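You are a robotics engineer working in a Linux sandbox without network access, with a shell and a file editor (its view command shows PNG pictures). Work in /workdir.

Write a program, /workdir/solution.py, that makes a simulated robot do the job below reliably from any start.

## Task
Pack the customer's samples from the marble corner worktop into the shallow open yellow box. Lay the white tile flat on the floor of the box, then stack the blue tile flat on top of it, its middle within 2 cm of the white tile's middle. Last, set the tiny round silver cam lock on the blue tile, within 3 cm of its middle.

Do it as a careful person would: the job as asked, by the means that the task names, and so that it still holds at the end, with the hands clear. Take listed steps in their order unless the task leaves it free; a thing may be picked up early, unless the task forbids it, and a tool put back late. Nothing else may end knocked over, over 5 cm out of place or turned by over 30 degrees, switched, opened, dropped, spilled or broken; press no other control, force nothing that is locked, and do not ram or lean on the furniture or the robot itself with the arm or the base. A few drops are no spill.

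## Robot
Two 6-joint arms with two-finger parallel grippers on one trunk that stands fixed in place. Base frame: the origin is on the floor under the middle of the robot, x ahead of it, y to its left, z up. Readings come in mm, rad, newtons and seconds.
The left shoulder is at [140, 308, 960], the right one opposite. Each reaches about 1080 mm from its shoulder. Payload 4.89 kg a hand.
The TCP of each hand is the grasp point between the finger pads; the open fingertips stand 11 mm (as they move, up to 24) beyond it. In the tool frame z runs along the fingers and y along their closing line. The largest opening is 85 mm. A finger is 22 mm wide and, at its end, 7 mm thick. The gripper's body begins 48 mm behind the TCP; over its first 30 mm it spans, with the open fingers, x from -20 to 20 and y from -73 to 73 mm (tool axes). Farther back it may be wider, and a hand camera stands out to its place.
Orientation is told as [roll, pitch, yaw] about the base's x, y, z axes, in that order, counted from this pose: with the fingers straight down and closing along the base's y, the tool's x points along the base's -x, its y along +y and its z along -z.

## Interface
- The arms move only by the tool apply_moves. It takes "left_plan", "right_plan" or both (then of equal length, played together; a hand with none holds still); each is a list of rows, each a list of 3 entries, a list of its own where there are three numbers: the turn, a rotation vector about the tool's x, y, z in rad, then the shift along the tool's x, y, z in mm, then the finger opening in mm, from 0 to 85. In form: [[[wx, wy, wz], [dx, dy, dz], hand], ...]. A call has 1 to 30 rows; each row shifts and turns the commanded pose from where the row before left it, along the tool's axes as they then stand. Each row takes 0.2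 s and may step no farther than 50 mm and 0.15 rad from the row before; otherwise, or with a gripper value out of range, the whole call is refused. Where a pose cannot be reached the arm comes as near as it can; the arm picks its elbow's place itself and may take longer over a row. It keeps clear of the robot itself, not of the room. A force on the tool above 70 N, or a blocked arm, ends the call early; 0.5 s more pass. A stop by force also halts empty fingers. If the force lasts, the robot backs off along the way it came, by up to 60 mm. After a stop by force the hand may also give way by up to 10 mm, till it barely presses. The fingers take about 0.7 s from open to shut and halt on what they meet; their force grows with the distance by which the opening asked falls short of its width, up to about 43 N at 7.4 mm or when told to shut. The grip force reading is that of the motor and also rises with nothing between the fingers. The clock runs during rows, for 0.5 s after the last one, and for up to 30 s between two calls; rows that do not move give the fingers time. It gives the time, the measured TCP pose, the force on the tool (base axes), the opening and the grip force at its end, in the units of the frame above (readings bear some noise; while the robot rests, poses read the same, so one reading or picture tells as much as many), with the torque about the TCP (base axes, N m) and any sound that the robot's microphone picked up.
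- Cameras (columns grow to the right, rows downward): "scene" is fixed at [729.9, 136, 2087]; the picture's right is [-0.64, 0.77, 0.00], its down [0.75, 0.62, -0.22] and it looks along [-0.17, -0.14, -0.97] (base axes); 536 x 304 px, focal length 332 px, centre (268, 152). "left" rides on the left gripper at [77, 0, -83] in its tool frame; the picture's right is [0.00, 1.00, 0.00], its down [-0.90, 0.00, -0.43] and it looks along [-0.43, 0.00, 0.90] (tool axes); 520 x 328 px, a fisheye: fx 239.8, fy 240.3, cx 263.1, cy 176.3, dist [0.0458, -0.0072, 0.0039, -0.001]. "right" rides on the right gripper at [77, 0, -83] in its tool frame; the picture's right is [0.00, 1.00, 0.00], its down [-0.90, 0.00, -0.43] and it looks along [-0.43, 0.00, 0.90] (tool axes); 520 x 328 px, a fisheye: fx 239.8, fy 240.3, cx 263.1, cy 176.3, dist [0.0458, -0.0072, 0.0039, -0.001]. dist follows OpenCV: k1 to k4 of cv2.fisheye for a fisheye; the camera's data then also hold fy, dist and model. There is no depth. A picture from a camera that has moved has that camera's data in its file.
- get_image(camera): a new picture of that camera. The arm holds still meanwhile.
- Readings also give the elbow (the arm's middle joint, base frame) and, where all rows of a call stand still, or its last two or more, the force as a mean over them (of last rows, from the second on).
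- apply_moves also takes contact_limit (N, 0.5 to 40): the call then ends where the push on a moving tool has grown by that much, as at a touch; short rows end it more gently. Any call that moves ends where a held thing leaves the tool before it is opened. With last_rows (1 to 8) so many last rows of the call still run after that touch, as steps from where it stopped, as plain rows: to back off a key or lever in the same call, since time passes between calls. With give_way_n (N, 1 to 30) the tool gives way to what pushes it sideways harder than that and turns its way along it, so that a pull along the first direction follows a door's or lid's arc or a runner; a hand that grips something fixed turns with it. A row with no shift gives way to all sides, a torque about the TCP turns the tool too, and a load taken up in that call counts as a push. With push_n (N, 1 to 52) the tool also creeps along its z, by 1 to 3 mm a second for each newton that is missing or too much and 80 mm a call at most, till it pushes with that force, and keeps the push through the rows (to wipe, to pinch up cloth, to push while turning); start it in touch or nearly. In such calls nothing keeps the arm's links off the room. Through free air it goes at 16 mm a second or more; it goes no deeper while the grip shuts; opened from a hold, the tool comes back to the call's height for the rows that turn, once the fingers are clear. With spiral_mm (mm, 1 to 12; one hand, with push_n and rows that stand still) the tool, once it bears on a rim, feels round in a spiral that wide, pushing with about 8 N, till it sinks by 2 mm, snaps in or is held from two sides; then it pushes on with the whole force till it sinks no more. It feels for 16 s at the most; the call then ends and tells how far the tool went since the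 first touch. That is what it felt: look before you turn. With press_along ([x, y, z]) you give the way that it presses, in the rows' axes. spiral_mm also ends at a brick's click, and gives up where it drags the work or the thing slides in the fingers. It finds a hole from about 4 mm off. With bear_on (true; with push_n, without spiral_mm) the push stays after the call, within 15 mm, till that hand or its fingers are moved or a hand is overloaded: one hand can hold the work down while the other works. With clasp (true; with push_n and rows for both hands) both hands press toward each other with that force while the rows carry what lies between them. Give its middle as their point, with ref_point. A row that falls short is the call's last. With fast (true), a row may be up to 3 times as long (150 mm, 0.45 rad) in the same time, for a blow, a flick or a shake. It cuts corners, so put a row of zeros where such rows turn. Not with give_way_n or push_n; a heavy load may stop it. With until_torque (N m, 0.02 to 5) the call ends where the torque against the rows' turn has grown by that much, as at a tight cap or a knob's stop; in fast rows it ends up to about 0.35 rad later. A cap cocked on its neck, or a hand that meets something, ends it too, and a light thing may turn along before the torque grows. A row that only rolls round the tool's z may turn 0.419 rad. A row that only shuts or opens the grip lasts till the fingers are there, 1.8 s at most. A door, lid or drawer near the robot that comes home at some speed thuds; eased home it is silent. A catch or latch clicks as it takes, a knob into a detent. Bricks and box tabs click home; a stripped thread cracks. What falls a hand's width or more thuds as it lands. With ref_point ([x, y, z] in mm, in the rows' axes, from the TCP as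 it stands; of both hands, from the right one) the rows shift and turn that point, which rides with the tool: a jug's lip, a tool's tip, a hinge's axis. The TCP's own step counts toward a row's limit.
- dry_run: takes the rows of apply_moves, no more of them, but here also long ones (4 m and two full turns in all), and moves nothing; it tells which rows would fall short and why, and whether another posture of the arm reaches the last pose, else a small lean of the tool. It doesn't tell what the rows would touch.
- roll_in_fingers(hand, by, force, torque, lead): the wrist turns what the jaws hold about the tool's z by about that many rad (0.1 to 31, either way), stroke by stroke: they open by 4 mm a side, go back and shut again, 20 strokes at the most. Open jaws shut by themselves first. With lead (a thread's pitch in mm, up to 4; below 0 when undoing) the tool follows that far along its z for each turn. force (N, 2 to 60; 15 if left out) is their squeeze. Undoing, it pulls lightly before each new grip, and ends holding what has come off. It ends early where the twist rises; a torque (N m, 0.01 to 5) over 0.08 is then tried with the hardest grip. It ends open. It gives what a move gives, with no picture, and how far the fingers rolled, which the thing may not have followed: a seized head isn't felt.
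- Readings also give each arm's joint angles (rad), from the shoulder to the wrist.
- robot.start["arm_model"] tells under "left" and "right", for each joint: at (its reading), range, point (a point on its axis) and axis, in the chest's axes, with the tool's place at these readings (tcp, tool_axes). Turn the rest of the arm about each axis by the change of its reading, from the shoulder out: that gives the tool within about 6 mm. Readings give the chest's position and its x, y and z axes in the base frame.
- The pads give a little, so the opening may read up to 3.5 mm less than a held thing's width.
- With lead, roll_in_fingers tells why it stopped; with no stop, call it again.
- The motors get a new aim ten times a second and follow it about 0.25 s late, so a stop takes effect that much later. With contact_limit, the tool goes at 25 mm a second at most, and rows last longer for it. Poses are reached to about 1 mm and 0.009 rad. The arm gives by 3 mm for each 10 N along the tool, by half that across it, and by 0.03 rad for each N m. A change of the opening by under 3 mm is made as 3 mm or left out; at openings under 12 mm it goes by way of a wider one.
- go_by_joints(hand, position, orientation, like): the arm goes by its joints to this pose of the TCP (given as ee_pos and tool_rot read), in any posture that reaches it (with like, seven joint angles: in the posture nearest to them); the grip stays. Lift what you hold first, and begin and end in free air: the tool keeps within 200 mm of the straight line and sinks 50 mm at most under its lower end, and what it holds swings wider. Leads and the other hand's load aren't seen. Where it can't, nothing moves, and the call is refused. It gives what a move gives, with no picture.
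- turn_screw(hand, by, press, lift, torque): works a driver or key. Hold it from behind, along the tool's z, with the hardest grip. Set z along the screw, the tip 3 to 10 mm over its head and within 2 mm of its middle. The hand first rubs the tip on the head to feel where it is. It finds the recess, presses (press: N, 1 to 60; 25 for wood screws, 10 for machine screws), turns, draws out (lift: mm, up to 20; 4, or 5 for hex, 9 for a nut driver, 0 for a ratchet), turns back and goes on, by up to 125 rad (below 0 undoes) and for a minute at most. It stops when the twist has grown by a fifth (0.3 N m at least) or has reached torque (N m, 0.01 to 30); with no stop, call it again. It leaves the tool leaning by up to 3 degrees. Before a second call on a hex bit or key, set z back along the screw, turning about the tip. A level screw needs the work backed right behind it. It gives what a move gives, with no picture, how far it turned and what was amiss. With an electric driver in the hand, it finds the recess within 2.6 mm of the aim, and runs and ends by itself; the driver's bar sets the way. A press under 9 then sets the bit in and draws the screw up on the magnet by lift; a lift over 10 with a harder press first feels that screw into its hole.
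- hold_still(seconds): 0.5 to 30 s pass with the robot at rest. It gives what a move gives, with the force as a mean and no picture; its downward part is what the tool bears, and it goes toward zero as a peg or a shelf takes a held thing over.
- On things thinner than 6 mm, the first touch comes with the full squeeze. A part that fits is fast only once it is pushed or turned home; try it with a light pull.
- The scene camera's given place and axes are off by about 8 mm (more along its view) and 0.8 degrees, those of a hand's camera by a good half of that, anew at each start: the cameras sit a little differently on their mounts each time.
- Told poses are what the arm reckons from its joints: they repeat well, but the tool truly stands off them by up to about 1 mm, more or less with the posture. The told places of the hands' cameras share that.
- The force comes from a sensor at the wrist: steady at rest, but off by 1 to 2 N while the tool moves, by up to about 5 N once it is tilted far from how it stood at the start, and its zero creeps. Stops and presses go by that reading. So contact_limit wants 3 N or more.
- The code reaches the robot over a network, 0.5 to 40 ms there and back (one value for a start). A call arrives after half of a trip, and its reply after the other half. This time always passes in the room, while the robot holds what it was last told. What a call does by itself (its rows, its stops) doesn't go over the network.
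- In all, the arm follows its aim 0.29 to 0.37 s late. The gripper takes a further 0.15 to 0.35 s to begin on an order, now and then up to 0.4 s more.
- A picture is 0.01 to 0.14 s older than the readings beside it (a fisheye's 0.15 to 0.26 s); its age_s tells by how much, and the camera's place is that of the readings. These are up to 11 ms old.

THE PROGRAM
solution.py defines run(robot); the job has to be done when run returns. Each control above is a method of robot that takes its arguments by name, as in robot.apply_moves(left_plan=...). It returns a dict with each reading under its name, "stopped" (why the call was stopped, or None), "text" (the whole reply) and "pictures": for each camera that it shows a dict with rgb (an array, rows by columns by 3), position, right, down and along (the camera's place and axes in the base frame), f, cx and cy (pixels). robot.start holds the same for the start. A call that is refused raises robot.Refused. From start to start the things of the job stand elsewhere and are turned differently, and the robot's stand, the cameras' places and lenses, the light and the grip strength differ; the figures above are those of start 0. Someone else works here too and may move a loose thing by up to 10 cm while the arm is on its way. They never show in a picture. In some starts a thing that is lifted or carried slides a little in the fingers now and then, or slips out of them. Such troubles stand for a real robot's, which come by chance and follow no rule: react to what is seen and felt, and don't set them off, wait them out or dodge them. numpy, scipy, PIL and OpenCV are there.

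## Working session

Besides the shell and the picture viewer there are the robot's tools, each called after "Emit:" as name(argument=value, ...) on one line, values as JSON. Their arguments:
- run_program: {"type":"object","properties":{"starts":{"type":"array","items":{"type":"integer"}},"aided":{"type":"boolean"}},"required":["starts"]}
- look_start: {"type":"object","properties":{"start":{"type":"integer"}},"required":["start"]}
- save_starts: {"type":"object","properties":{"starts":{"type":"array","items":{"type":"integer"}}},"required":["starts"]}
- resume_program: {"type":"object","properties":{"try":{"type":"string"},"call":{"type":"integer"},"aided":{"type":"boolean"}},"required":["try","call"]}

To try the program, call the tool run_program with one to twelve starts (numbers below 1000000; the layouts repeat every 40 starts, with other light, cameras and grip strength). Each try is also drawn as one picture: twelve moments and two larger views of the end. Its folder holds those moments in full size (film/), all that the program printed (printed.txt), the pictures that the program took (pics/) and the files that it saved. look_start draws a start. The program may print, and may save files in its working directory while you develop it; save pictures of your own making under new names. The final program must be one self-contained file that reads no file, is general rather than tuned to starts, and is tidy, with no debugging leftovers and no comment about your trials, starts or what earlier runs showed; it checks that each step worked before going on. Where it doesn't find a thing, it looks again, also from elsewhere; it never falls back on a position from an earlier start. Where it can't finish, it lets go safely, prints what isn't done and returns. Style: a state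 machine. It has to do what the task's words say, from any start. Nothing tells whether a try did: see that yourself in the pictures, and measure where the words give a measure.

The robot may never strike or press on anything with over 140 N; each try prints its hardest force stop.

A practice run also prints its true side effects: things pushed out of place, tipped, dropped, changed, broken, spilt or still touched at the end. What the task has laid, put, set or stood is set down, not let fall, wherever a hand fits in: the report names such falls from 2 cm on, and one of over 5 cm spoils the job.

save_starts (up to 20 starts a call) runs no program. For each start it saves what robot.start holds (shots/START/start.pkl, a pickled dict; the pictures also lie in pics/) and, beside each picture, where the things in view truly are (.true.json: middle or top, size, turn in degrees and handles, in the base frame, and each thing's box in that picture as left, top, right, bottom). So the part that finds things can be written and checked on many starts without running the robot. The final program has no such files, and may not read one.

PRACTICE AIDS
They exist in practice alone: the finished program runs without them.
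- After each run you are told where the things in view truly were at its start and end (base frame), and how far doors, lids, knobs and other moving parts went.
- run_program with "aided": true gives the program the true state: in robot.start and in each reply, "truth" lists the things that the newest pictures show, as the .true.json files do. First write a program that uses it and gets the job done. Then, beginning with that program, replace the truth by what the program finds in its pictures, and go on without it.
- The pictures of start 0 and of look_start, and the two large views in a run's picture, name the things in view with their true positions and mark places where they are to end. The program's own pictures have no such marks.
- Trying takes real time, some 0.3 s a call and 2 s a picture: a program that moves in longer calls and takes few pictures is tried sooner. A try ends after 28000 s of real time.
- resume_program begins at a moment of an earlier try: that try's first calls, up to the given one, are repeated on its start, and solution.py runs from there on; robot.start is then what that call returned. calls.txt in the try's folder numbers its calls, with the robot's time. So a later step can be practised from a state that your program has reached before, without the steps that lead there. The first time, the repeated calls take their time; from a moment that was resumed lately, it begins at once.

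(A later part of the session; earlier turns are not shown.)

```bash
cd /workdir; cat src/2_vision.py
```

```text
# ---------------------------------------------------------------- pictures

Shot = namedtuple("Shot", "picture tcp axes opening")


def camera_frame(picture, mount):
    """The camera's place and axes, corrected for how it sits on its mount."""
    told = np.array([picture["right"], picture["down"], picture["along"]]).T
    return picture["position"] + told @ mount[:3], told @ Rotation.from_rotvec(mount[3:6]).as_matrix()


class View:
    """A picture of the hand's fisheye camera, in which points of the room can be looked up."""

    def __init__(self, shot, mount, hidden=()):
        self.shot = shot
        self.hidden = hand_parts(shot.opening) + list(hidden)
        self.eye, self.frame = (part.astype(np.float32) for part in camera_frame(shot.picture, mount))
        self.focal = np.float32([shot.picture["f"], shot.picture["fy"]])
        self.centre = np.float32([shot.picture["cx"], shot.picture["cy"]])
        self.dist = np.float32([*shot.picture["dist"][::-1], 1])

    def project(self, points):
        ray = (points.astype(np.float32) - self.eye) @ self.frame
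        aside = np.hypot(ray[..., 0], ray[..., 1]) + 1e-6
        angle = np.arctan2(aside, ray[..., 2])
        return self.centre + self.focal * ray[..., :2] * (angle * np.polyval(self.dist, angle ** 2) / aside)[..., None]

    def sample(self, image, points):
        return cv2.remap(image, self.project(points), None, cv2.INTER_LINEAR)

    def trust(self, points):
        """Near points that are seen from above count the most."""
        ray = self.eye - points
        distance = length(ray)
        return np.minimum((220 / distance) ** 2, 1.5) * ramp(ray[..., 2] / distance, 0.35, 0.6)

    @cached_property
    def clear(self):
        """1 where the picture shows the room, 0 on the hand, on its load and at the lens's rim."""
        row, column = np.indices(self.shot.picture["rgb"].shape[:2])
        hand = np.zeros(row.shape, np.uint8)
        for part in self.hidden:
            points = (part[:, None] + part[None]).reshape(-1, 3) / 2
            pixels = self.project(self.shot.tcp + points @ self.shot.axes.T).round().astype(np.int32)
            cv2.fillConvexPoly(hand, cv2.convexHull(pixels), 1)
        in_lens = length((np.dstack([column, row]) - self.centre) / self.focal) < 1.1
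        return (in_lens & (cv2.dilate(hand, disc(3)) == 0)).astype(np.float32)

    @cached_property
    def tones(self):
        """Log red, green and blue, counted from the colour of the marble."""
        tones = np.log(blur(self.shot.picture["rgb"].astype(np.float32), 0.7) + 8)
        pale = (np.ptp(tones, axis=2) < 0.38) & (tones[..., 1] > np.log(80)) & (self.clear > 0)
        return tones - np.median(tones[pale] if pale.any() else tones[self.clear > 0], axis=0)

    @cached_property
    def classes(self):
        red, green, blue = cv2.split(self.tones)
        warm, hue = ramp(red - blue, 0.18, 0.36), ramp((green - blue) / np.maximum(red - blue, 0.1), 0.53, 0.61)
        found = {"blue": ramp(blue - red, 0.12, 0.34), "yellow": warm * hue, "brown": warm * (1 - hue),
                 "dark": ramp(-green, 0.6, 0.9) * (1 - warm * hue)}
        return {**found, "pale": 1 - np.max(list(found.values()), axis=0)}

    @cached_property
    def evidence(self):
        """For each thing three layers: one that is higher on it than around it, one that marks what
        can't be part of it, and where the picture is clear."""
        red, green, blue = cv2.split(self.tones)
        classes = self.classes
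        veins = ramp(np.abs(blur(green, 1.0) - blur(green, 2.5)), 0.002, 0.015)
        # The lock is a dark spot on the marble and a colourless one on the blue tile or in the box.
        colour = np.abs(red - blue)
        amid_colour = cv2.morphologyEx((colour > 0.25).astype(np.uint8), cv2.MORPH_CLOSE, disc(20))
        between = cv2.morphologyEx(amid_colour, cv2.MORPH_GRADIENT, disc(2))
        layers = {
            "white tile": (blue / 0.1, 2 * np.maximum(veins, 1 - classes["pale"]), self.clear),
            "blue tile": (1.3 * classes["blue"] - 0.7 * classes["yellow"], 0.5 * (1 - classes["blue"]), self.clear),
            "box": (1.5 * classes["yellow"], 0.5 * (1 - classes["yellow"]), self.clear),
            "cam lock": (np.where(amid_colour, -colour / 0.25, -green / 0.35), ramp(colour, 0.3, 0.5),
                         self.clear * (1 - between)),
        }
        return {name: cv2.merge(three) for name, three in layers.items()}


def match_veins(views, top, reach):
    """Spots of the marble that two views share, as (first view, second view, ray in each)."""
    step, half = 1.5, 14
    grid = plane_grid((350, -680), (1150, 250), step, top)
    plans = []
    for view in views:
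        green = view.sample(cv2.split(view.tones)[1], grid)
        usable = view.sample(view.classes["pale"] * view.clear, grid) > 0.9
        usable &= length(grid[..., :2] - view.eye[:2]) < 1.25 * (view.eye[2] - top)
        usable = cv2.erode(usable.astype(np.uint8), np.ones((2 * half + 1,) * 2, np.uint8))
        plans.append((blur(green, 0.8) - blur(green, 4), usable))

    def window(image, row, column, size):
        return image[row - size:row + size + 1, column - size:column + size + 1]

    def summit(three):
        return 0.5 * (three[0] - three[2]) / (three[0] - 2 * three[1] + three[2] - 1e-9)

    border = half + reach
    for i, j in itertools.combinations(range(len(views)), 2):
        shared = np.pad((plans[i][1] & plans[j][1])[border:-border, border:-border], border)
        spots = cv2.goodFeaturesToTrack(plans[i][0], 50, 0.05, 12, mask=shared, blockSize=9)
        for column, row in [] if spots is None else spots[:, 0].astype(int):
            likeness = cv2.matchTemplate(window(plans[j][0], row, column, border),
                                         window(plans[i][0], row, column, half), cv2.TM_CCOEFF_NORMED)
            r, c = np.unravel_index(likeness.argmax(), likeness.shape)
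            if likeness[r, c] > 0.7 and 0 < min(r, c) and max(r, c) < 2 * reach:
                shift = [r + summit(likeness[r - 1:r + 2, c]) - reach, c + summit(likeness[r, c - 1:c + 2]) - reach, 0]
                spot = grid[row, column]
                yield (i, j, (spot - views[i].eye) @ views[i].frame,
                       (spot + step * np.array(shift) - views[j].eye) @ views[j].frame)


def calibrate(shots, mount, top):
    """The camera's mount and the worktop's height with which the marble lines up in all shots."""
    for reach in (14, 4):
        matches = list(match_veins([View(shot, mount) for shot in shots], top, reach))
        if len(matches) < 30:
            break
        first, second, first_rays, second_rays = map(np.array, zip(*matches))

        def misfit(guess):
            eyes, frames = map(np.array, zip(*[camera_frame(shot.picture, guess) for shot in shots]))

            def landing(index, rays):
                rays = np.einsum("nij,nj->ni", frames[index], rays)
                return eyes[index, :2] + rays[:, :2] * ((guess[6] - eyes[index, 2]) / rays[:, 2])[:, None]

            apart = landing(first, first_rays) - landing(second, second_rays)
            return np.r_[apart.ravel(), guess[:3] / 5, guess[3:6] / 0.01]

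        best = least_squares(misfit, np.r_[mount, top], loss="cauchy", x_scale=[1, 1, 1, 0.005, 0.005, 0.005, 1]).x
        mount, top = best[:6], best[6]
    return mount, top


# ---------------------------------------------------------------- things

Sighting = namedtuple("Sighting", "pose score")


class Thing:
    """A thing of known size that is found by laying its outline over the pictures."""

    def __init__(self, name, size, sure):
        self.name, self.size, self.sure = name, np.array(size, float), sure
        self.pose = None
        self.upright = True
        self.not_at = []
        self.small = size[0] < 30
        half = self.size[:2] / 2
        if self.small:
            normals = heading(np.arange(16) * np.pi / 8)
            outline, face = normals * half, normals[::4] * 2
        else:
            x, y = half
            sides = [((t * (x - 4), side * y), (0, side)) for side in (-1, 1) for t in np.linspace(-1, 1, 14)]
            ends = [((end * x, t * (y - 4)), (end, 0)) for end in (-1, 1) for t in np.linspace(-1, 1, 7)]
            outline, normals = map(np.array, zip(*sides + ends))
            face = np.array(list(itertools.product(np.linspace(-1, 1, 9), np.linspace(-1, 1, 5)))) * (half - 7)
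            if name == "box":
                face = (outline - 3 * normals)[::3]
        sole = np.array(list(itertools.product(np.linspace(-1, 1, 7), np.linspace(-1, 1, 4)))) * half
        self.outline, self.normals, self.face, self.sole = (np.pad(part, ((0, 0), (0, 1))).astype(np.float32)
                                                            for part in (outline, normals, face, sole))

    @property
    def flat(self):
        return length(self.pose[4:]) < rad(2.5)

    def score(self, poses, views, gap=2.0, unseen=0.0):
        """How well each pose agrees with the views: 1 for an outline that shows all round, 0 for none.
        A stretch of outline that is out of sight counts as unseen."""
        poses = poses.astype(np.float32)
        axes = np.swapaxes(thing_axes(poses), 1, 2).astype(np.float32)
        foot, normals = poses[:, None, :3] + self.outline @ axes, self.normals @ axes
        height = axes[:, None, 2] * np.float32(self.size[2])
        face = poses[:, None, :3] + self.face @ axes + height
        edge = edge_weight = foreign = face_weight = 0
        for view in views:
            trust = view.trust(poses[:, None, :3])
            if not trust.any():
                continue
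            layers = view.evidence[self.name]
            # A white tile's side lies in shade, so its edge shows at the top all round.
            at_top = (((view.eye - foot) * normals).sum(-1, keepdims=True) < 0) | (self.name == "white tile")
            rim = foot + height * at_top
            inner, outer, on_face = (view.sample(layers, p) for p in (rim - gap * normals, rim + gap * normals, face))
            weight = trust * inner[..., 2] * outer[..., 2]
            edge, edge_weight = edge + weight * np.clip(inner[..., 0] - outer[..., 0], -0.3, 1), edge_weight + weight
            weight = trust * on_face[..., 2]
            foreign, face_weight = foreign + weight * on_face[..., 1], face_weight + weight
        if np.isscalar(edge):
            return np.full(len(poses), -1.0)
        edge = (edge + 0.15 * unseen) / (edge_weight + 0.15)
        if self.small:
            edge = np.hstack([edge, np.sort(edge, axis=1)[:, :5].repeat(2, axis=1)])
        return edge.mean(1) - ((foreign + 0.05 * (0.5 - unseen)) / (face_weight + 0.05)).mean(1)

    def refine(self, pose, views, spread, unseen=0.0, ground=None, **sampling):
        """The best sighting near this pose that doesn't sink into the ground."""
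        def cost(poses, progress):
            gap = max(0.6 * spread[0], 2.0) ** (1 - progress) * 1.5 ** progress
            sunk = 0 if ground is None else np.maximum(-1.5 - ground.gap(thing_points(poses, self.sole)), 0)
            return 0.05 * sunk - self.score(poses, views, gap, unseen)

        pose = anneal(cost, pose, spread, **sampling).mean(0)
        return Sighting(pose, self.score(pose[None], views, unseen=unseen)[0])

    def seeds(self, views, grid, step):
        """The grid points that look the most like this thing's inside."""
        total = weight = 0
        for view in views:
            own, foreign, clear = cv2.split(view.sample(view.evidence[self.name], grid))
            if self.small:
                foreign = blur(own * clear, 4) / (blur(clear, 4) + 1e-3) - own
            trust = clear * view.trust(grid)
            total, weight = total + trust * foreign, weight + trust
        if self.small:
            return grid[blur(total / (weight + 0.2), 1.2) < -0.08]
        total, weight = (ndimage.uniform_filter(part, int(0.7 * self.size[1] / step) | 1) for part in (total, weight))
        unlike = (total + 0.015) / (weight + 0.015)
        return grid[unlike < 0.55][np.argsort(unlike[unlike < 0.55])[:600]]

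    def settle(self, pose, views, spread, unseen):
        """The best sighting near this pose or anywhere along it, since the long sides fit there all alike."""
        sighting = self.refine(pose, views, spread, unseen)
        shifts = np.linspace(-0.4, 0.4, 81)[:, None] * self.size[0]
        slid = sighting.pose + shifts * np.r_[heading(sighting.pose[3]), 0, 0, 0, 0]
        scores = self.score(slid, views, unseen=unseen)
        if scores.max() > sighting.score + 0.02:
            return self.refine(slid[scores.argmax()], views, spread, unseen)
        return sighting

    def search(self, views, centre, reach, level, unseen=0.0):
        """The best sightings of the thing lying flat at this level around the centre, best first."""
        step = 2.5 if self.small else 6 if self.size[2] < 20 else 10
        grid = plane_grid(np.subtract(centre[:2], reach), np.add(centre[:2], reach), step, level + self.size[2] / 2)
        yaws = [0] if self.small else np.arange(0, np.pi, rad(6))
        poses = np.array([(x, y, level, yaw, 0, 0) for x, y, _ in self.seeds(views, grid, step) for yaw in yaws])
        if not len(poses):
            return []
        scores = np.concatenate([self.score(batch, views, max(0.7 * step, 2), unseen)
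                                 for batch in np.array_split(poses, len(poses) // 4000 + 1)])
        guesses = []
        while len(guesses) < 4 and np.isfinite(scores.max()):
            guesses.append(poses[scores.argmax()])
            near = length(poses[:, :2] - guesses[-1][:2]) < (20 if self.small else 0.4 * self.size[1])
            scores[near & (np.abs(wrap(poses[:, 3] - guesses[-1][3], np.pi)) < 0.35)] = -np.inf
        if self.pose is not None and not self.small:
            guesses.append(np.r_[self.pose[:2], level, self.pose[3], 0, 0])
        spread = (0.6 * step, 0.6 * step, 0, 0 if self.small else 0.05, 0, 0)
        return sorted((self.settle(guess, views, spread, unseen) for guess in guesses), key=lambda found: -found.score)


class Lock(Thing):
    """The cam lock: a metal stub with a dark cross in its head. If it isn't upright, its head is
    taken to point along its yaw."""

    # Spots at which a picture from above shows edges, as x + iy, and the direction across the edge at each.
    RIM = np.exp(1j * np.arange(24) * np.pi / 12)
    STANDING = [(6.8 * outward, outward) for outward in RIM]
    LYING = ([(x + 1j * y, 1j) for x in (-4, -1.5, 1.5, 4) for y in (-6.8, -5, -3, -1, 1, 3, 5, 6.8)]
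             + [(x + 1j * y, 1) for x in (-5.8, 5.8) for y in (-5, -2.5, 0, 2.5, 5)])

    @property
    def middle(self):
        return self.pose[:3] + [0, 0, self.size[2] / 2]

    def trace(self, view, shape, yaws):
        """The best sighting of the shape near the lock's place, in a view from straight above."""
        step, reach = 0.4, 25
        grid = plane_grid(self.pose[:2] - 20, self.pose[:2] + 20, step, self.pose[2] + self.size[2])
        slope_x, slope_y = np.gradient(view.sample(cv2.split(view.tones)[1], grid), step)
        slope = slope_x + 1j * slope_y
        edges = slope ** 2 / (np.abs(slope) * np.maximum(np.abs(slope), 0.075) + 1e-9)
        spots, across = np.array(shape).T
        rows, columns = combinations(*[np.arange(-reach, reach + 1) + len(grid) // 2] * 2)
        sightings = []
        for yaw in yaws:
            shifts = np.round(spots * np.exp(1j * yaw) / step)[:, None]
            found = edges[rows + shifts.real.astype(int), columns + shifts.imag.astype(int)]
            scores = ((across * np.exp(1j * yaw)) ** -2 @ found).real / len(shape)
            place = grid[rows[scores.argmax()], columns[scores.argmax()], :2]
            sightings.append(Sighting(np.r_[place, self.pose[2], yaw, 0, 0], scores.max()))
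        return max(sightings, key=lambda sighting: sighting.score)

    def shows_cross(self, view, middle, along, across):
        """Whether a spot near the middle of an end face is darker than what lies round it."""
        shifts = np.dot([1, 1j], combinations(*[np.arange(-2.5, 2.6, 0.5)] * 2))
        spots = shifts[:, None] + np.r_[0, 3.3 * self.RIM]
        points = middle + spots.real[..., None] * along + spots.imag[..., None] * across
        green = view.sample(cv2.split(view.tones)[1], points)
        return (np.quantile(green[:, 1:], 0.2, axis=1) - green[:, 0]).max() > 0.1
```

```bash
cd /workdir; cat src/3_room.py
```

```text
# ---------------------------------------------------------------- the worktop

class Room:
    """A chart of the worktop: how high it is, where it ends and what tall things stand on it."""

    LOW, HIGH, CELL = (200, -760), (1300, 400), 2.0

    def __init__(self, top):
        self.top, self.end_x = top, WORKTOP_END_X
        self.grid = plane_grid(self.LOW, self.HIGH, self.CELL, top)
        self.seen = np.zeros(self.grid.shape[:2] + (4,), bool)
        self.bare = np.zeros(self.grid.shape[:2], bool)
        # How far each place is from anything tall, and how far inside the free part of the worktop.
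        self.leeway = np.full(self.grid.shape[:2], 1000, np.float32)
        self.inset = np.zeros(self.grid.shape[:2], np.float32)

    def chart(self, *views):
        """Takes in more views. What is brown or dark is floor if it lies before a broad stretch of
        marble; behind one, dark is the sink and brown is something tall."""
        def broad(mask, kernel):
            return cv2.morphologyEx(mask.astype(np.uint8), cv2.MORPH_OPEN, kernel) > 0

        def distance_to(mask):
            return self.CELL * np.minimum(cv2.distanceTransform((~mask).astype(np.uint8), cv2.DIST_L2, 5), 500)

        def hulls(mask):
            filled = np.zeros(mask.shape, np.uint8)
            for contour in cv2.findContours(mask.astype(np.uint8), cv2.RETR_EXTERNAL, cv2.CHAIN_APPROX_SIMPLE)[0]:
                if cv2.contourArea(contour) * self.CELL ** 2 > 2500:
                    cv2.fillConvexPoly(filled, cv2.convexHull(contour), 1)
            return filled > 0

        sights = []
        for view in views:
            layers = cv2.merge([view.clear] + [view.classes[name] for name in ("pale", "brown", "dark")])
            found = view.sample(layers, self.grid) > 0.8
            sights.append(found & (found[..., 0] & (view.trust(self.grid) > 0.05))[..., None])
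            self.seen |= sights[-1]
        seen, pale, brown, dark = np.moveaxis(self.seen, -1, 0)
        off = broad(brown | dark | ~seen, disc(6))
        stretches = ndimage.label(broad(~off, np.ones((60, 25), np.uint8)))[0]
        marble = stretches == 1 + np.bincount(stretches.ravel(), minlength=2)[1:].argmax()
        behind_edge = np.maximum.accumulate(marble, axis=0)
        for found in sights:
            # Pale patches that are narrow or framed in brown are labels, not marble.
            self.bare |= broad(found[..., 1] & ~hulls(found[..., 2] & behind_edge), disc(9))
        tall = hulls(broad(brown & ~self.bare & behind_edge, disc(3)))
        self.leeway = distance_to(tall) - distance_to(~tall)
        self.inset = distance_to(~behind_edge | tall | broad(off & ~pale, disc(14)))

    def measure_end(self):
        """Finds where the worktop, and with it the row of wall cabinets, ends in front of the right arm."""
        edge = self.grid[(self.inset > 0).argmax(0), np.arange(self.grid.shape[1])]
        self.end_x = float(np.median(edge[np.abs(edge[:, 1] + 300) < 130, 0]))

    def cells(self, points):
        return tuple(np.clip(((points[..., axis] - self.LOW[axis]) / self.CELL + 0.5).astype(int), 0,
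                             self.grid.shape[axis] - 1) for axis in (0, 1))

    def at(self, layer, points):
        return layer[self.cells(points)]

    def heights(self, things, margin, open_box=True, clutter=CLUTTER_HEIGHT):
        """The height of whatever is on top at each place, with the things grown by the margin."""
        ground = self.top + clutter * (1 - ramp(self.leeway, 10, 25))
        for thing in things:
            reach = thing.size[0] + 2 * abs(margin)
            low, high = (self.cells(thing.pose[:2] + side * reach) for side in (-1, 1))
            window = np.s_[low[0]:high[0] + 1, low[1]:high[1] + 1]
            places = self.grid[window][..., :2]
            depth = (thing.size[:2] / 2 - np.abs(seen_from(thing.pose, places))).min(-1)
            normal = thing_axes(thing.pose)[:, 2]
            z = thing.pose[2] + thing.size[2] - (places - thing.pose[:2]) @ normal[:2] / normal[2]
            if thing.name == "box" and open_box:
                z = np.where(depth > BOX_WALL + margin, thing.pose[2] + BOX_FLOOR, z)
            ground[window] = np.where(depth > -margin, np.maximum(ground[window], z), ground[window])
        return Ground(self, ground)


class Ground(namedtuple("Ground", "room layer")):
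    def under(self, points):
        return self.room.at(self.layer, points)

    def gap(self, points):
        """How far the nearest of each set of points stands above the ground."""
        return (points[..., 2] - self.under(points)).min(-1)


# ---------------------------------------------------------------- the arms

class Slipped(Exception):
    """The held thing has left the fingers."""


class Blocked(Exception):
    """A move met something that wasn't expected."""


class NoWay(Exception):
    """No clear way was found for a move."""


Links = namedtuple("Links", "spare_reach roll elbow forearm_end housing wrist")


def effort(steps):
    """A measure in mm for steps between tool poses."""
    return np.hypot(length(steps[..., :3]), 120 * length(steps[..., 3:]))


def resample(path, step, turn):
    """Poses along a path, evenly spaced and no farther apart than step and turn."""
    path = np.asarray(path)
    steps = np.diff(path, axis=0)
    marks = np.r_[0, np.cumsum(np.maximum(length(steps[:, :3]) / step, length(steps[:, 3:]) / turn) + 1e-9)]
    stops = np.linspace(0, marks[-1], int(np.ceil(marks[-1])) + 1)
    return np.stack([np.interp(stops, marks, part) for part in path.T], axis=-1)


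class Arm:
    def __init__(self, robot, side):
        self.robot, self.side, self.reading = robot, side, robot.start
        self.opening = WIDE_OPEN
        self.load_width = None
        self.blocked_at = []
        model = robot.start["arm_model"][side]
        joints = np.array(model["point"]) + robot.start["chest position"]
        aside, wrist_axis = np.array(model["axis"][1]), np.array(model["axis"][5])
        self.base = joints[0]
        self.upper_arm, self.forearm = length(np.cross([joints[3] - joints[1], joints[4] - joints[3]], aside))
        self.offset = (joints[5] - joints[0]) @ aside
        self.link = abs((joints[6] - joints[5]) @ wrist_axis)
        self.hand = np.subtract(model["tcp"], model["point"][5]) @ model["tool_axes"][2]

    def read(self, name):
        return np.array(self.reading[f"{self.side}_{name}"], float)

    @property
    def axes(self):
        return Rotation.from_euler("xyz", self.read("tool_rot")).as_matrix() @ np.diag([-1.0, 1.0, -1.0])

    @property
    def pose(self):
        _, tilt, yaw = self.read("tool_rot")
        return self.unwound(np.r_[self.read("ee_pos"), yaw, tilt])

    def links(self, poses):
        """Where the arm stands for these tool poses."""
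        axes = tool_axes(poses)
        wrist = poses[..., :3] - self.hand * axes[..., 2]
        out = wrist - self.base
        azimuth = np.arctan2(out[..., 1], out[..., 0]) - np.arcsin(np.clip(self.offset / length(out[..., :2]), -1, 1))
        ahead = np.stack([np.cos(azimuth), np.sin(azimuth), 0 * azimuth], axis=-1)
        aside = np.cross(UP[:3], ahead)
        link = np.cross(axes[..., 2], aside)
        link /= length(link)[..., None]
        end = wrist - self.link * link - self.offset * aside
        span = length(end - self.base)
        bend = (self.upper_arm ** 2 + span ** 2 - self.forearm ** 2) / (2 * self.upper_arm * span)
        slope = (np.arcsin((end[..., 2] - self.base[2]) / span) + np.arccos(np.clip(bend, -1, 1)))[..., None]
        elbow = self.base + self.upper_arm * (np.cos(slope) * ahead + np.sin(slope) * UP[:3])
        turned = poses[..., 3] - azimuth
        roll = turned + wrap(-np.arctan2((link * axes[..., 1]).sum(-1), -(link * axes[..., 0]).sum(-1)) - turned)
        housing = wrist - (self.link + 40) * link
        return Links(self.upper_arm + self.forearm - span, roll, elbow, end, housing, wrist)

    def unwound(self, poses):
        """The same poses, with the yaw that the last joint can turn to."""
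        poses = np.array(poses, float)
        roll = self.links(poses).roll
        poses[..., 3] += wrap(roll) - roll
        return poses

    def strain(self, poses, ground):
        """By how many mm the poses overstep the arm's reach or bring its links too near the room."""
        links = self.links(poses)
        shares = np.array([0, 0.14, 0.26, 0.42, 0.6, 0.8, 1, 1.06])[:, None]
        forearm = links.elbow[..., None, :] * (1 - shares) + links.forearm_end[..., None, :] * shares
        balls = np.concatenate([forearm, np.stack([links.housing, links.wrist], axis=-2)], axis=-2)
        radii = np.array([64, 66, 63, 42, 42, 45, 66, 66, 58, 66])
        to_cabinets = length(np.maximum([ground.room.end_x - CABINETS_OVERHANG, CABINETS_Z] - balls[..., ::2], 0))
        free = np.min([to_cabinets, balls[..., 1] - WALL_Y, balls[..., 2] - ground.under(balls)], axis=0) - radii
        overstep = [2 - links.spare_reach, 200 * (np.abs(links.roll) - 2.98), -free.min(-1),
                    200 * (poses[..., 4] - rad(62)), 200 * (rad(-30) - poses[..., 4])]
        overstep += [25 - effort(poses - pose) for pose in self.blocked_at]
        return np.maximum(overstep, 0).sum(0)

    def strain_over(self, poses, ground, lift):
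        """The worst strain between standing at the poses and standing this far above them."""
        return np.maximum(self.strain(poses, ground), self.strain(poses + lift * UP, ground))

    def trouble(self, poses, ground, opening, room=0.0):
        """The strain, plus the mm that the hand lacks to stand this far clear of the ground."""
        gap = ground.gap(tool_points(poses, hand_points(opening)))
        return self.strain(poses, ground) + np.maximum(room - gap, 0)

    def send(self, rows, **guard):
        """Plays the rows; tells whether they ended at a touch that was asked for."""
        self.reading = self.robot.apply_moves(**{f"{self.side}_plan": rows}, **guard)
        stopped = self.reading["stopped"] or ""
        self.check_load("left the tool" in stopped)
        if stopped and "as was asked" not in stopped:
            raise Blocked(stopped)
        return bool(stopped)

    def check_load(self, reported=False):
        if reported or self.load_width and self.read("width") < self.load_width - 5:
            self.load_width = None
            raise Slipped

    def play(self, poses, **guard):
        position, axes, rows = self.read("ee_pos"), self.axes, []
        for pose in poses:
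            share = 0
            while share < 1:
                spin = Rotation.from_matrix(axes.T @ tool_axes(pose)).as_rotvec()
                shift = axes.T @ (pose[:3] - position)
                share = min(1, 0.145 / (length(spin) + 1e-9), 48 / (length(shift) + 1e-9))
                rows.append([(share * spin).tolist(), (share * shift).tolist(), self.opening])
                position, axes = position + share * axes @ shift, axes @ Rotation.from_rotvec(share * spin).as_matrix()
        return any(self.send(rows[first:first + 30], **guard) for first in range(0, len(rows), 30))

    def follow(self, path, step=40.0, turn=0.12, **guard):
        """Goes through these poses from where the tool stands; tells whether it stopped at a touch.
        Where it is blocked, it backs off the way it came and keeps away from there afterwards."""
        poses = resample([self.pose, *path], step, turn)
        try:
            return self.play(poses[1:], **guard)
        except Blocked:
            self.blocked_at.append(self.pose)
            came_by = resample(poses, 8, 0.06)
            self.play(came_by[:effort(came_by - self.pose).argmin()][::-1][:6])
            raise

    def feel_down(self, pose):
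        return self.follow([pose], step=4, contact_limit=4)

    def grip(self, opening):
        self.opening = float(opening)
        self.send([[[0, 0, 0], [0, 0, 0], self.opening]])
        return float(self.read("width"))

    def shoot(self):
        self.reading = self.robot.hold_still(seconds=0.5)
        self.check_load()
        picture = self.robot.get_image(camera=self.side)["pictures"][self.side]
        return Shot(picture, self.read("ee_pos"), self.axes, float(self.read("width")))


def find_way(start, goal, price, spread):
    """The cheapest path from start to goal over three free corners. price(poses) gives what each pose
    costs beside the way itself: (what must not be, what had better not be)."""
    shares = np.linspace(0, 1, 12, endpoint=False)[:, None]

    def paths(corners):
        ends = np.ones((len(corners), 1, 1))
        knots = np.concatenate([ends * start, corners, ends * goal], axis=1)
        legs = knots[:, :-1, None] * (1 - shares) + knots[:, 1:, None] * shares
        return np.concatenate([legs.reshape(len(corners), -1, 5), knots[:, -1:]], axis=1)

    def cost(corners, _=None):
        path = paths(corners)
        faults, risks = price(path)
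        steps = effort(np.diff(path, axis=1))
        return (steps * (1 + risks[:, 1:] + faults[:, 1:])).sum(1) + 60 * faults.max(1)

    corners = np.linspace(start, goal, 5)[None, 1:-1]
    if cost(corners)[0] > effort(goal - start) + 10:
        corners = anneal(cost, corners[0], spread, rounds=9, size=100)[:1]
    return paths(corners)[0], cost(corners)[0]
```

```bash
cd /workdir; sed -n 1,400p src/4_job.py
```

```text
# ---------------------------------------------------------------- the job

class Hold(namedtuple("Hold", "x z tilt")):
    """How a thing sits in the fingers: its underside's middle in the tool frame, and the tool's
    tilt at which it is level."""

    @classmethod
    def between(cls, tool, thing):
        x, _, z = (thing[:3] - tool[:3]) @ tool_axes(tool)
        return cls(x, z, tool[4] - thing[4] * np.cos(tool[3] - thing[3]))

    def thing_pose(self, tool):
        return np.r_[tool[:3] + tool_axes(tool) @ [self.x, 0, self.z], tool[3], tool[4] - self.tilt, 0]

    def tool_poses(self, things):
        tools = np.concatenate([things[..., :4], np.full_like(things[..., :1], self.tilt)], axis=-1)
        tools[..., :3] -= tool_axes(tools) @ [self.x, 0, self.z]
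        return tools

    def in_tool_frame(self, points):
        return [self.x, 0, self.z] + points @ tool_axes(np.array([0, 0, 0, 0, self.tilt]))

    def turned(self, tilt, radius):
        """The same hold on a round thing that is to be set down with the tool at another tilt."""
        up = radius * UP[:3]
        x, _, z = self.in_tool_frame(up) - up @ tool_axes(np.array([0, 0, 0, 0, tilt]))
        return Hold(x, z, tilt)


class Stroke(namedtuple("Stroke", "spot angle distance on_top")):
    """A way to slide a tile with shut fingertips: against a spot of its edge, or pressed on its top."""

    def result(self, pose):
        middle, yaw, steps = pose[:2].copy(), pose[3], 6
        step = heading(pose[3] + self.angle) * self.distance / steps
        for _ in range(steps):
            lever = self.spot[0] * heading(yaw + np.pi / 2) - self.spot[1] * heading(yaw)
            turn = lever @ step / ((115 if self.on_top else 75) ** 2 + lever @ lever)
            middle, yaw = middle + step - turn * lever, yaw + turn
        return np.r_[middle, pose[2], yaw, 0, 0]


class State(Enum):
    PREPARE = auto()
    SURVEY = auto()
    CHOOSE = auto()
    LOCATE = auto()
    PUSH = auto()
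    GRASP = auto()
    CARRY = auto()
    AIM = auto()
    SET_DOWN = auto()
    CHECK = auto()
    RECOVER = auto()
    FINISH = auto()


class Job:
    # Places on the worktop that the survey looks at: x, y, and the tool's yaw and tilt in degrees.
    SURVEY = [(540, -300, -20, 10), (800, -170, -45, 0), (780, -10, 0, 0), (620, -380, 50, 10), (600, -320, 110, 15),
              (560, -420, 155, 25), (760, -430, 155, 25), (820, -200, 165, 30), (850, 40, 170, 25), (1010, 10, 175, 40)]
    PARKED = {"left": (430, 510, 1035, 0, 0), "right": (410, -420, 1045, 0, 0)}
    # The tool's tilt, and its yaw counted from the arm's own direction, from upright to far reaching.
    PUSHING_POSTURES = rad([(0, 155), (20, 155), (35, 155), (47, 155), (47, 167), (52, 167), (55, 167)])
    POSSIBLE_GRASP = 12.0

    def __init__(self, robot):
        self.left, self.right = Arm(robot, "left"), Arm(robot, "right")
        self.box = Thing("box", (200, 140, 35), sure=0.4)
        self.white = Thing("white tile", (150, 75, 8), sure=0.27)
        self.blue = Thing("blue tile", (150, 75, 8), sure=0.4)
        self.lock = Lock("cam lock", (14, 14, 12), sure=0.4)
        self.items = [self.white, self.blue, self.lock]
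        self.room, self.mount = Room(WORKTOP_Z), np.zeros(6)
        self.views = []
        self.surveys = self.pushes = self.picks = self.aims = 0
        self.item = self.hold = self.target = None
        self.into_box = True
        self.felt = None
        self.taken_from, self.missed_grasps = [], []
        self.failures = (Blocked, NoWay, robot.Refused)

    def run(self):
        state, failed_moves = State.PREPARE, 0
        for _ in range(600):
            if state is State.FINISH or failed_moves > 10 or len(self.left.blocked_at + self.right.blocked_at) > 3:
                break
            try:
                state = getattr(self, state.name.lower())()
            except Slipped:
                print(f"The {self.item.name} slipped out of the fingers.")
                state = State.RECOVER
            except self.failures as reason:
                print(f"A move in {state.name} failed: {reason}")
                failed_moves += 1
                state = State.RECOVER
        self.finish()

    # ------------------------------------------------------------ what is where

    def ground(self, margin, without=None, **options):
        things = [thing for thing in (self.box, *self.items) if thing is not without and thing.pose is not None]
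        return self.room.heights(things, margin, **options)

    def in_box(self, item):
        if item.pose is None or self.box.pose is None:
            return False
        return bool((np.abs(seen_from(self.box.pose, item.pose[:2])) < self.box.size[:2] / 2).all())

    def neighbours(self, item):
        """The other items that lie loose on the worktop near this loose one."""
        loose = [other for other in self.items if other.pose is not None and not self.in_box(other)]
        if item not in loose:
            return []
        return [other for other in loose if other is not item
                and length(other.pose[:2] - item.pose[:2]) < (other.size[0] + item.size[0]) / 2 + 110]

    def support(self, item):
        return (self.box, *self.items)[self.items.index(item)]

    def level_in_box(self, item):
        return self.room.top + BOX_FLOOR + sum(below.size[2] for below in self.items[:self.items.index(item)])

    def in_place(self, item):
        if not (self.in_box(item) and item.flat and item.upright) or abs(item.pose[2] - self.level_in_box(item)) > 3:
            return False
        if item is self.white:
            corners = seen_from(self.box.pose, thing_points(item.pose, item.sole)[:, :2])
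            return bool((np.abs(corners) < self.box.size[:2] / 2 + 2).all())
        support = self.support(item)
        return self.in_place(support) and length(item.pose[:2] - support.pose[:2]) < (24 if item.small else 15)

    def move_box(self, pose):
        """Takes a new pose for the box; what lies in it goes along."""
        turn = 0 if self.box.pose is None else wrap(pose[3] - self.box.pose[3], np.pi)
        for item in filter(self.in_box, self.items):
            along, across = seen_from(self.box.pose, item.pose[:2])
            yaw = self.box.pose[3] + turn
            item.pose[:2] = pose[:2] + along * heading(yaw) + across * heading(yaw + np.pi / 2)
            item.pose[3] += turn
        self.box.pose = pose

    def find(self, thing, views, centre, reach):
        """The likeliest sighting of the thing near the centre, at rest on what lies under it."""
        top = self.room.top
        if thing is self.box:
            return next(iter(thing.search(views, centre, reach, top)), Sighting(None, -1))
        under = [other for other in self.items[:self.items.index(thing)] if other.pose is not None]
        beneath = self.room.heights(under + [self.box] * (self.box.pose is not None), 0, clutter=0)
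        found = []
        for level in {top, top if thing.pose is None else float(beneath.under(thing.pose))}:
            for pose, score in thing.search(views, centre, reach, level):
                rest = float(np.sort(beneath.under(thing_points(pose, 0.6 * thing.sole)))[len(thing.sole) // 2])
                if abs(rest - level) > 1:
                    pose[2] = rest
                    pose, score = thing.refine(pose, views, (5, 5, 0, 0.02 * (not thing.small), 0, 0))
                found.append(Sighting(pose, score))

        def merit(sighting):
            place = sighting.pose[:2]
            expected = thing.pose is not None and length(place - thing.pose[:2]) < 10
            tried = sum(length(place - empty) < 8 for empty in thing.not_at)
            return sighting.score + 0.06 * expected - 0.2 * tried - 0.3 * (self.room.at(self.room.inset, place) == 0)

        best = max(found, key=merit, default=Sighting(None, -1))
        return best if thing.small or best.pose is None else self.allow_lean(thing, views, best)

    def allow_lean(self, tile, views, flat):
        """Lets a tile's sighting lean or lie higher, if it overlaps something that could bear it."""
        riders = list(filter(self.in_place, self.items[self.items.index(tile):]))
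        others = [thing for thing in (self.box, *self.items) if thing.pose is not None and thing not in (tile, *riders)]
        around, ground = (self.room.heights(others, margin, clutter=0) for margin in (10, -3))
        if flat.score > 0.65 or np.ptp(around.under(thing_points(flat.pose, tile.sole))) < 3:
            return flat
        seeds = [(6, 0, 0), (18, 0.3, 0), (18, -0.3, 0), (20, 0, 0.6), (20, 0, -0.6)]
        leaning = [tile.refine(np.r_[flat.pose[:2], self.room.top + lift, flat.pose[3], pitch, roll], views,
                               (10, 10, 8, 0.08, 0.1, 0.18), ground=ground, rounds=10, size=200)
                   for lift, pitch, roll in seeds]
        best = max(leaning, key=lambda sighting: sighting.score)
        apart = length(best.pose[4:]) > rad(3) or best.pose[2] > flat.pose[2] + 5
        return best if apart and best.score > flat.score + 0.08 else flat

    # ------------------------------------------------------------ looking

    def travel(self, arm, goal):
        """Takes the empty hand to a pose, round whatever is in the way."""
        ground = self.ground(10, open_box=False)
        headroom = 45 if any(thing.pose is None for thing in (self.box, *self.items)) else 8

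        def price(poses):
            faults = arm.trouble(poses, ground, arm.opening, headroom)
            return faults, 0 * faults

        start, goal = arm.pose, arm.unwound(goal)
        drawn_in = np.r_[self.PARKED[arm.side][:3], (start[3] + goal[3]) / 2, 0]
        for stops in ((start, goal), (start, drawn_in, goal)):
            path = np.vstack([find_way(*leg, price, (70, 70, 20, 0.4, 0.2))[0] for leg in zip(stops, stops[1:])])
            faults, _ = price(path)
            if faults.max() < max(faults[0], faults[-1]) + 4:
                return arm.follow(path)
        raise NoWay("there is no clear way")

    def get_clear(self, arm):
        """Moves the hand straight up or down to the nearest height at which the arm is clear of everything."""
        shifts = np.arange(-20.0, 62, 2)
        poses = arm.pose + shifts[:, None] * UP
        trouble = arm.trouble(poses, self.ground(10, open_box=False), arm.opening, 12)
        arm.follow([poses[(trouble + 0.1 * np.abs(shifts)).argmin()]], step=15)

    def move_to_best(self, poses, costs):
        """Takes the open right hand to the cheapest of these poses that is clear of everything."""
        arm = self.right
        poses = arm.unwound(poses)
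        costs = costs + 60 * arm.trouble(poses, self.ground(10, open_box=False), WIDE_OPEN, 10)
        arm.opening = WIDE_OPEN
        self.travel(arm, poses[costs.argmin()])

    def point_at(self, spot, distance, yaw, tilt):
        """Points the hand at the spot, as nearly in the asked way as it can."""
        turns, tilts = rad([0, 25, -25, 50, -50, 90, -90, 135, -135, 180]), np.r_[tilt, rad([0, 15, 25, 35, 45])]
        scale, turn, tilts, short = combinations((1, 0.85, 0.7), turns, tilts, (0, 40, 80, 140))
        toward_base = self.right.base[:2] - spot[:2]
        places = spot[:2] + short[:, None] * toward_base / length(toward_base)
        poses = np.column_stack([places, spot[2] + 0 * short, yaw + turn, tilts])
        poses[:, :3] -= (distance * scale)[:, None] * tool_axes(poses)[..., 2]
        self.move_to_best(poses, 30 * np.abs(turn) + 60 * np.abs(tilts - tilt) + 80 * (1 - scale) + 0.7 * short)

    def look(self):
        self.views.append(View(self.right.shoot(), self.mount))
        self.room.chart(self.views[-1])
        return self.views[-1]

    def look_at(self, spot, distance, yaw, tilt):
        self.point_at(spot, distance, yaw, tilt)
        return self.look()

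    def look_along(self, spot, *directions):
        """Takes a picture with the camera close to the spot, in one of these directions from it."""
        which, yaw, tilt, distance = combinations(range(len(directions)), rad(np.arange(0, 360, 15)),
                                                  rad([0, 15, 30, 45]), (105, 115, 130, 150, 180))
        outward = np.array(directions)[which.astype(int)]
        poses = self.right.unwound(np.column_stack([spot + distance[:, None] * outward, yaw, tilt]))
        axes = tool_axes(poses)
        poses[:, :3] -= axes @ CAMERA
        down, aside, _ = np.einsum("ni,nij->jn", outward, axes)
        out_of_sight = (np.abs(aside) > 0.35) | (np.abs(down - 0.35) > 0.4)
        self.move_to_best(poses, distance + 0.05 * effort(poses - self.right.pose) + 200 * out_of_sight)
        return self.look()

    def look_closely(self, thing, aside):
        """Looks at a loose item the way it is to be grasped, and at the box and its load from above."""
        if thing is self.box or self.in_place(thing):
            yaw = self.right.pose[3]
            yaw += wrap(self.box.pose[3] + np.pi / 2 - yaw, np.pi)
            return self.look_at(thing.pose[:3], 125, yaw + aside, rad(20))
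        pose, _ = self.best_grasp(thing)
        return self.look_at(thing.pose[:3], 95, pose[3] + aside, 0 if thing.small else rad(20) if aside else pose[4])

    def pin_down(self, thing, views=()):
        """Looks at the thing, from more than one side if need be, until it shows where it was thought to be."""
        views, aside = list(views), 0
        for attempt in range(5):
            if attempt or not views:
                views = views[-1:] + [self.look_closely(thing, aside)]
            pose, score = self.find(thing, views, thing.pose, 130)
            aside = rad(70) * (-1) ** attempt
            if score < 0.5 * thing.sure:
                continue
            moved = length(pose[:2] - thing.pose[:2]) > 15
            if thing is self.box:
                self.move_box(pose)
            thing.pose = pose
            if thing is self.lock and self.inspect_lock():
                return True
            if moved:
                aside = 0
            elif score > thing.sure and (len(views) > 1 or thing.flat and thing is not self.lock):
                return True
        return False

    def inspect_lock(self):
        """Looks from close by where exactly the lock is and where its head points; tells whether it showed."""
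        lock, (x, y, z) = self.lock, np.eye(3)
        view = self.look_along(lock.middle, z)
        standing = lock.trace(view, lock.STANDING, [np.pi])
        lying = lock.trace(view, lock.LYING, rad(np.arange(0, 180, 10)))
        if standing.score + lying.score < 0.95:
            lock.not_at.append(lock.pose[:2].copy())
            return False
        on_side = lying.score > standing.score - 0.24
        lock.pose = lying.pose if on_side else standing.pose
        lock.upright = not on_side and lock.shows_cross(view, lock.middle + 6 * z, x, y)
        if on_side:
            end = np.r_[heading(lock.pose[3]), 0]
            view = self.look_along(lock.middle, (z + end) / np.sqrt(2), (z - end) / np.sqrt(2))
            end *= np.sign((view.eye - lock.middle) @ end)
            head = end if lock.shows_cross(view, lock.middle + z + 5.5 * end, z, np.cross(z, end)) else -end
            lock.pose[3] = np.arctan2(head[1], head[0])
        return True

    # ------------------------------------------------------------ planning

    def grasps(self, item, poses):
        """The ways to grasp the item at each of these poses: the tool's poses, and what each costs."""
        flips = rad(np.arange(0, 360, 180 if not item.small else 30 if item.upright else 90))
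        offsets = (0, 3, -3, 6, -6) if item.small else (0, 15, -15, 30, -30, 45, -45)
        options = combinations(flips, rad([0, 10, -10, 20, -20, -25, 25, 30, 35]), offsets)
        if not item.upright:
            # From these two grasps, going to the other turning tilt brings the head up.
            options = np.c_[options, [(np.pi, 0), TURNING_TILTS, (-2, -4)]]
        flip, tilt, offset = options
        width = item.size[1]
        x, y, z, yaw, pitch, roll = poses.T[..., None]
        yaw, pitch = yaw + flip, pitch * np.cos(flip)
        along = offset * np.cos(pitch) + finger_tip(width) * np.sin(tilt)
        z = z - offset * np.sin(pitch) - np.abs(roll) * width / 2 + 0.7 + tip_depth(width, tilt)
        tools = np.stack([x + along * np.cos(yaw), y + along * np.sin(yaw), z, yaw, tilt + 0 * z], axis=-1)
        tools = self.right.unwound(tools)
        points = tool_points(tools, np.vstack([*hand_parts(width)[:2], hand_points(self.opening_for(item))]))
        tight, roomy = self.ground(1.5, without=item), self.ground(8, without=item)
        shallow = np.maximum(0.5 - tight.gap(points), 0)
        tools[..., 2] += np.minimum(shallow, 3)
        cost = np.abs(tilt - pitch) / rad(10) + np.abs(offset) / offsets[1] + 0.2 * np.abs(self.right.links(tools).roll)
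        cost = np.where(np.isin(tilt, TURNING_TILTS), tilt - 8, cost)
        cost += 1.5 * (roomy.gap(points) < -1) + 0.5 * np.minimum(shallow, 3)
        cost += 15 * (shallow > 3) + 15 * (np.abs(roll) > 0.25)
        for missed in self.missed_grasps:
            cost += 3 * (np.hypot(length(tools[..., :2] - missed[:2]), 45 * np.sin(tools[..., 3] - missed[3])) < 20)
        strain = self.right.strain_over(tools, tight, 18)
        over_box = np.stack(np.broadcast_arrays(*self.box.pose[:2], self.box.pose[2] + 45 + tip_depth(width, tilt),
                                                self.box.pose[3] + np.array(flips)[:, None], tilt), axis=-1)
        cost += np.minimum(self.right.strain(self.right.unwound(over_box), tight).min(0), 4)
        return tools, cost + 15 * (strain > 0) + 0.1 * strain

    def best_grasp(self, item):
        tools, costs = self.grasps(item, item.pose[None])
        return tools[0, costs.argmin()], costs.min()

    @staticmethod
    def opening_for(item):
        return min(item.size[1] + 22, WIDE_OPEN)

    def load_points(self):
        return np.vstack([self.hold.in_tool_frame(self.item.sole), hand_points(self.item.size[1])])

    def places_in_box(self):
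        """Poses for the held item on its support, and what each costs."""
        item, box, support = self.item, self.box, self.support(self.item)
        to_middle = box.pose[:2] - support.pose[:2]
        shares = np.array([0, 4, 8]) / max(length(to_middle), 8)
        turns = np.arange(12) * np.pi / 6 if item.small else (0, np.pi)
        yaws = [yaw + turn for yaw in {box.pose[3], support.pose[3]} for turn in turns]
        places = np.array([(*support.pose[:2] + share * to_middle, self.level_in_box(item), yaw, 0, 0)
                           for share in shares for yaw in yaws])
        return places, 3 * length(places[:, :2] - support.pose[:2])

    def free_places(self):
        """Poses for the held item on the bare worktop, and what each costs. The best are roomy, where the
        arm can grasp from all sides, and not where an item had to be taken from before."""
        spots = plane_grid((400, -520), (900, 100), 20, self.room.top).reshape(-1, 3)
        spots = spots[self.room.at(self.room.inset, spots) > 70]
        places = np.array([(*spot, yaw, 0, 0) for spot in spots for yaw in np.arange(12) * np.pi / 6])
        soles = thing_points(places, self.item.sole)
        crowded = sum(weight * (self.ground(margin, without=self.item).gap(soles) < -1)
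                      for margin, weight in ((10, 2000), (30, 300), (60, 150), (100, 100)))
        awkward = 2 * np.maximum(length(places[:, :2] - self.right.base[:2] - (540, 120)) - 120, 0)
        tried = sum(length(places[:, :2] - spot) < 50 for spot in self.taken_from)
        return places, crowded + awkward + 400 * tried

    def choose_target(self):
        """Picks where the held item goes; returns how much would be in the way there."""
        arm = self.right
        places, costs = self.places_in_box() if self.into_box else self.free_places()
        tools = arm.unwound(self.hold.tool_poses(places))
        ground = self.ground(1, without=self.item)
        sunk = np.maximum(-ground.gap(tool_points(tools, hand_points(self.opening_for(self.item)))) - 8, 0)
        faults = sunk + arm.strain_over(tools, ground, 30)
        best = (costs + 100 * faults + 0.5 * effort(tools - arm.pose)).argmin()
        self.target = places[best]
        return faults[best]

    def carry_path(self):
        """A way for the held item to above its target. It keeps low and over the worktop, so that a
        slip does no harm, and enters the box over a wall that leaves room to take the item up again."""
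        arm, room, points = self.right, self.room, self.load_points()
        ground = self.ground(15, without=self.item, open_box=False)
        low_things = self.ground(15, without=self.item, open_box=False, clutter=0)
        # A tile needs more room than the lock, since it may sag in the fingers.
        clearance = 8 if self.item.small else 13
        lowest = Ground(room, np.maximum(low_things.layer + clearance, room.top + 14))

        def lifted(poses):
            return poses - UP * lowest.gap(tool_points(poses, points))[..., None]

        def price(poses):
            poses = lifted(poses)
            middles = tool_points(poses, np.array([[self.hold.x, 0, self.hold.z]]))[..., 0, :]
            height = middles[..., 2] - room.top
            leeway = room.at(room.leeway, tool_points(poses, points)).min(-1)
```

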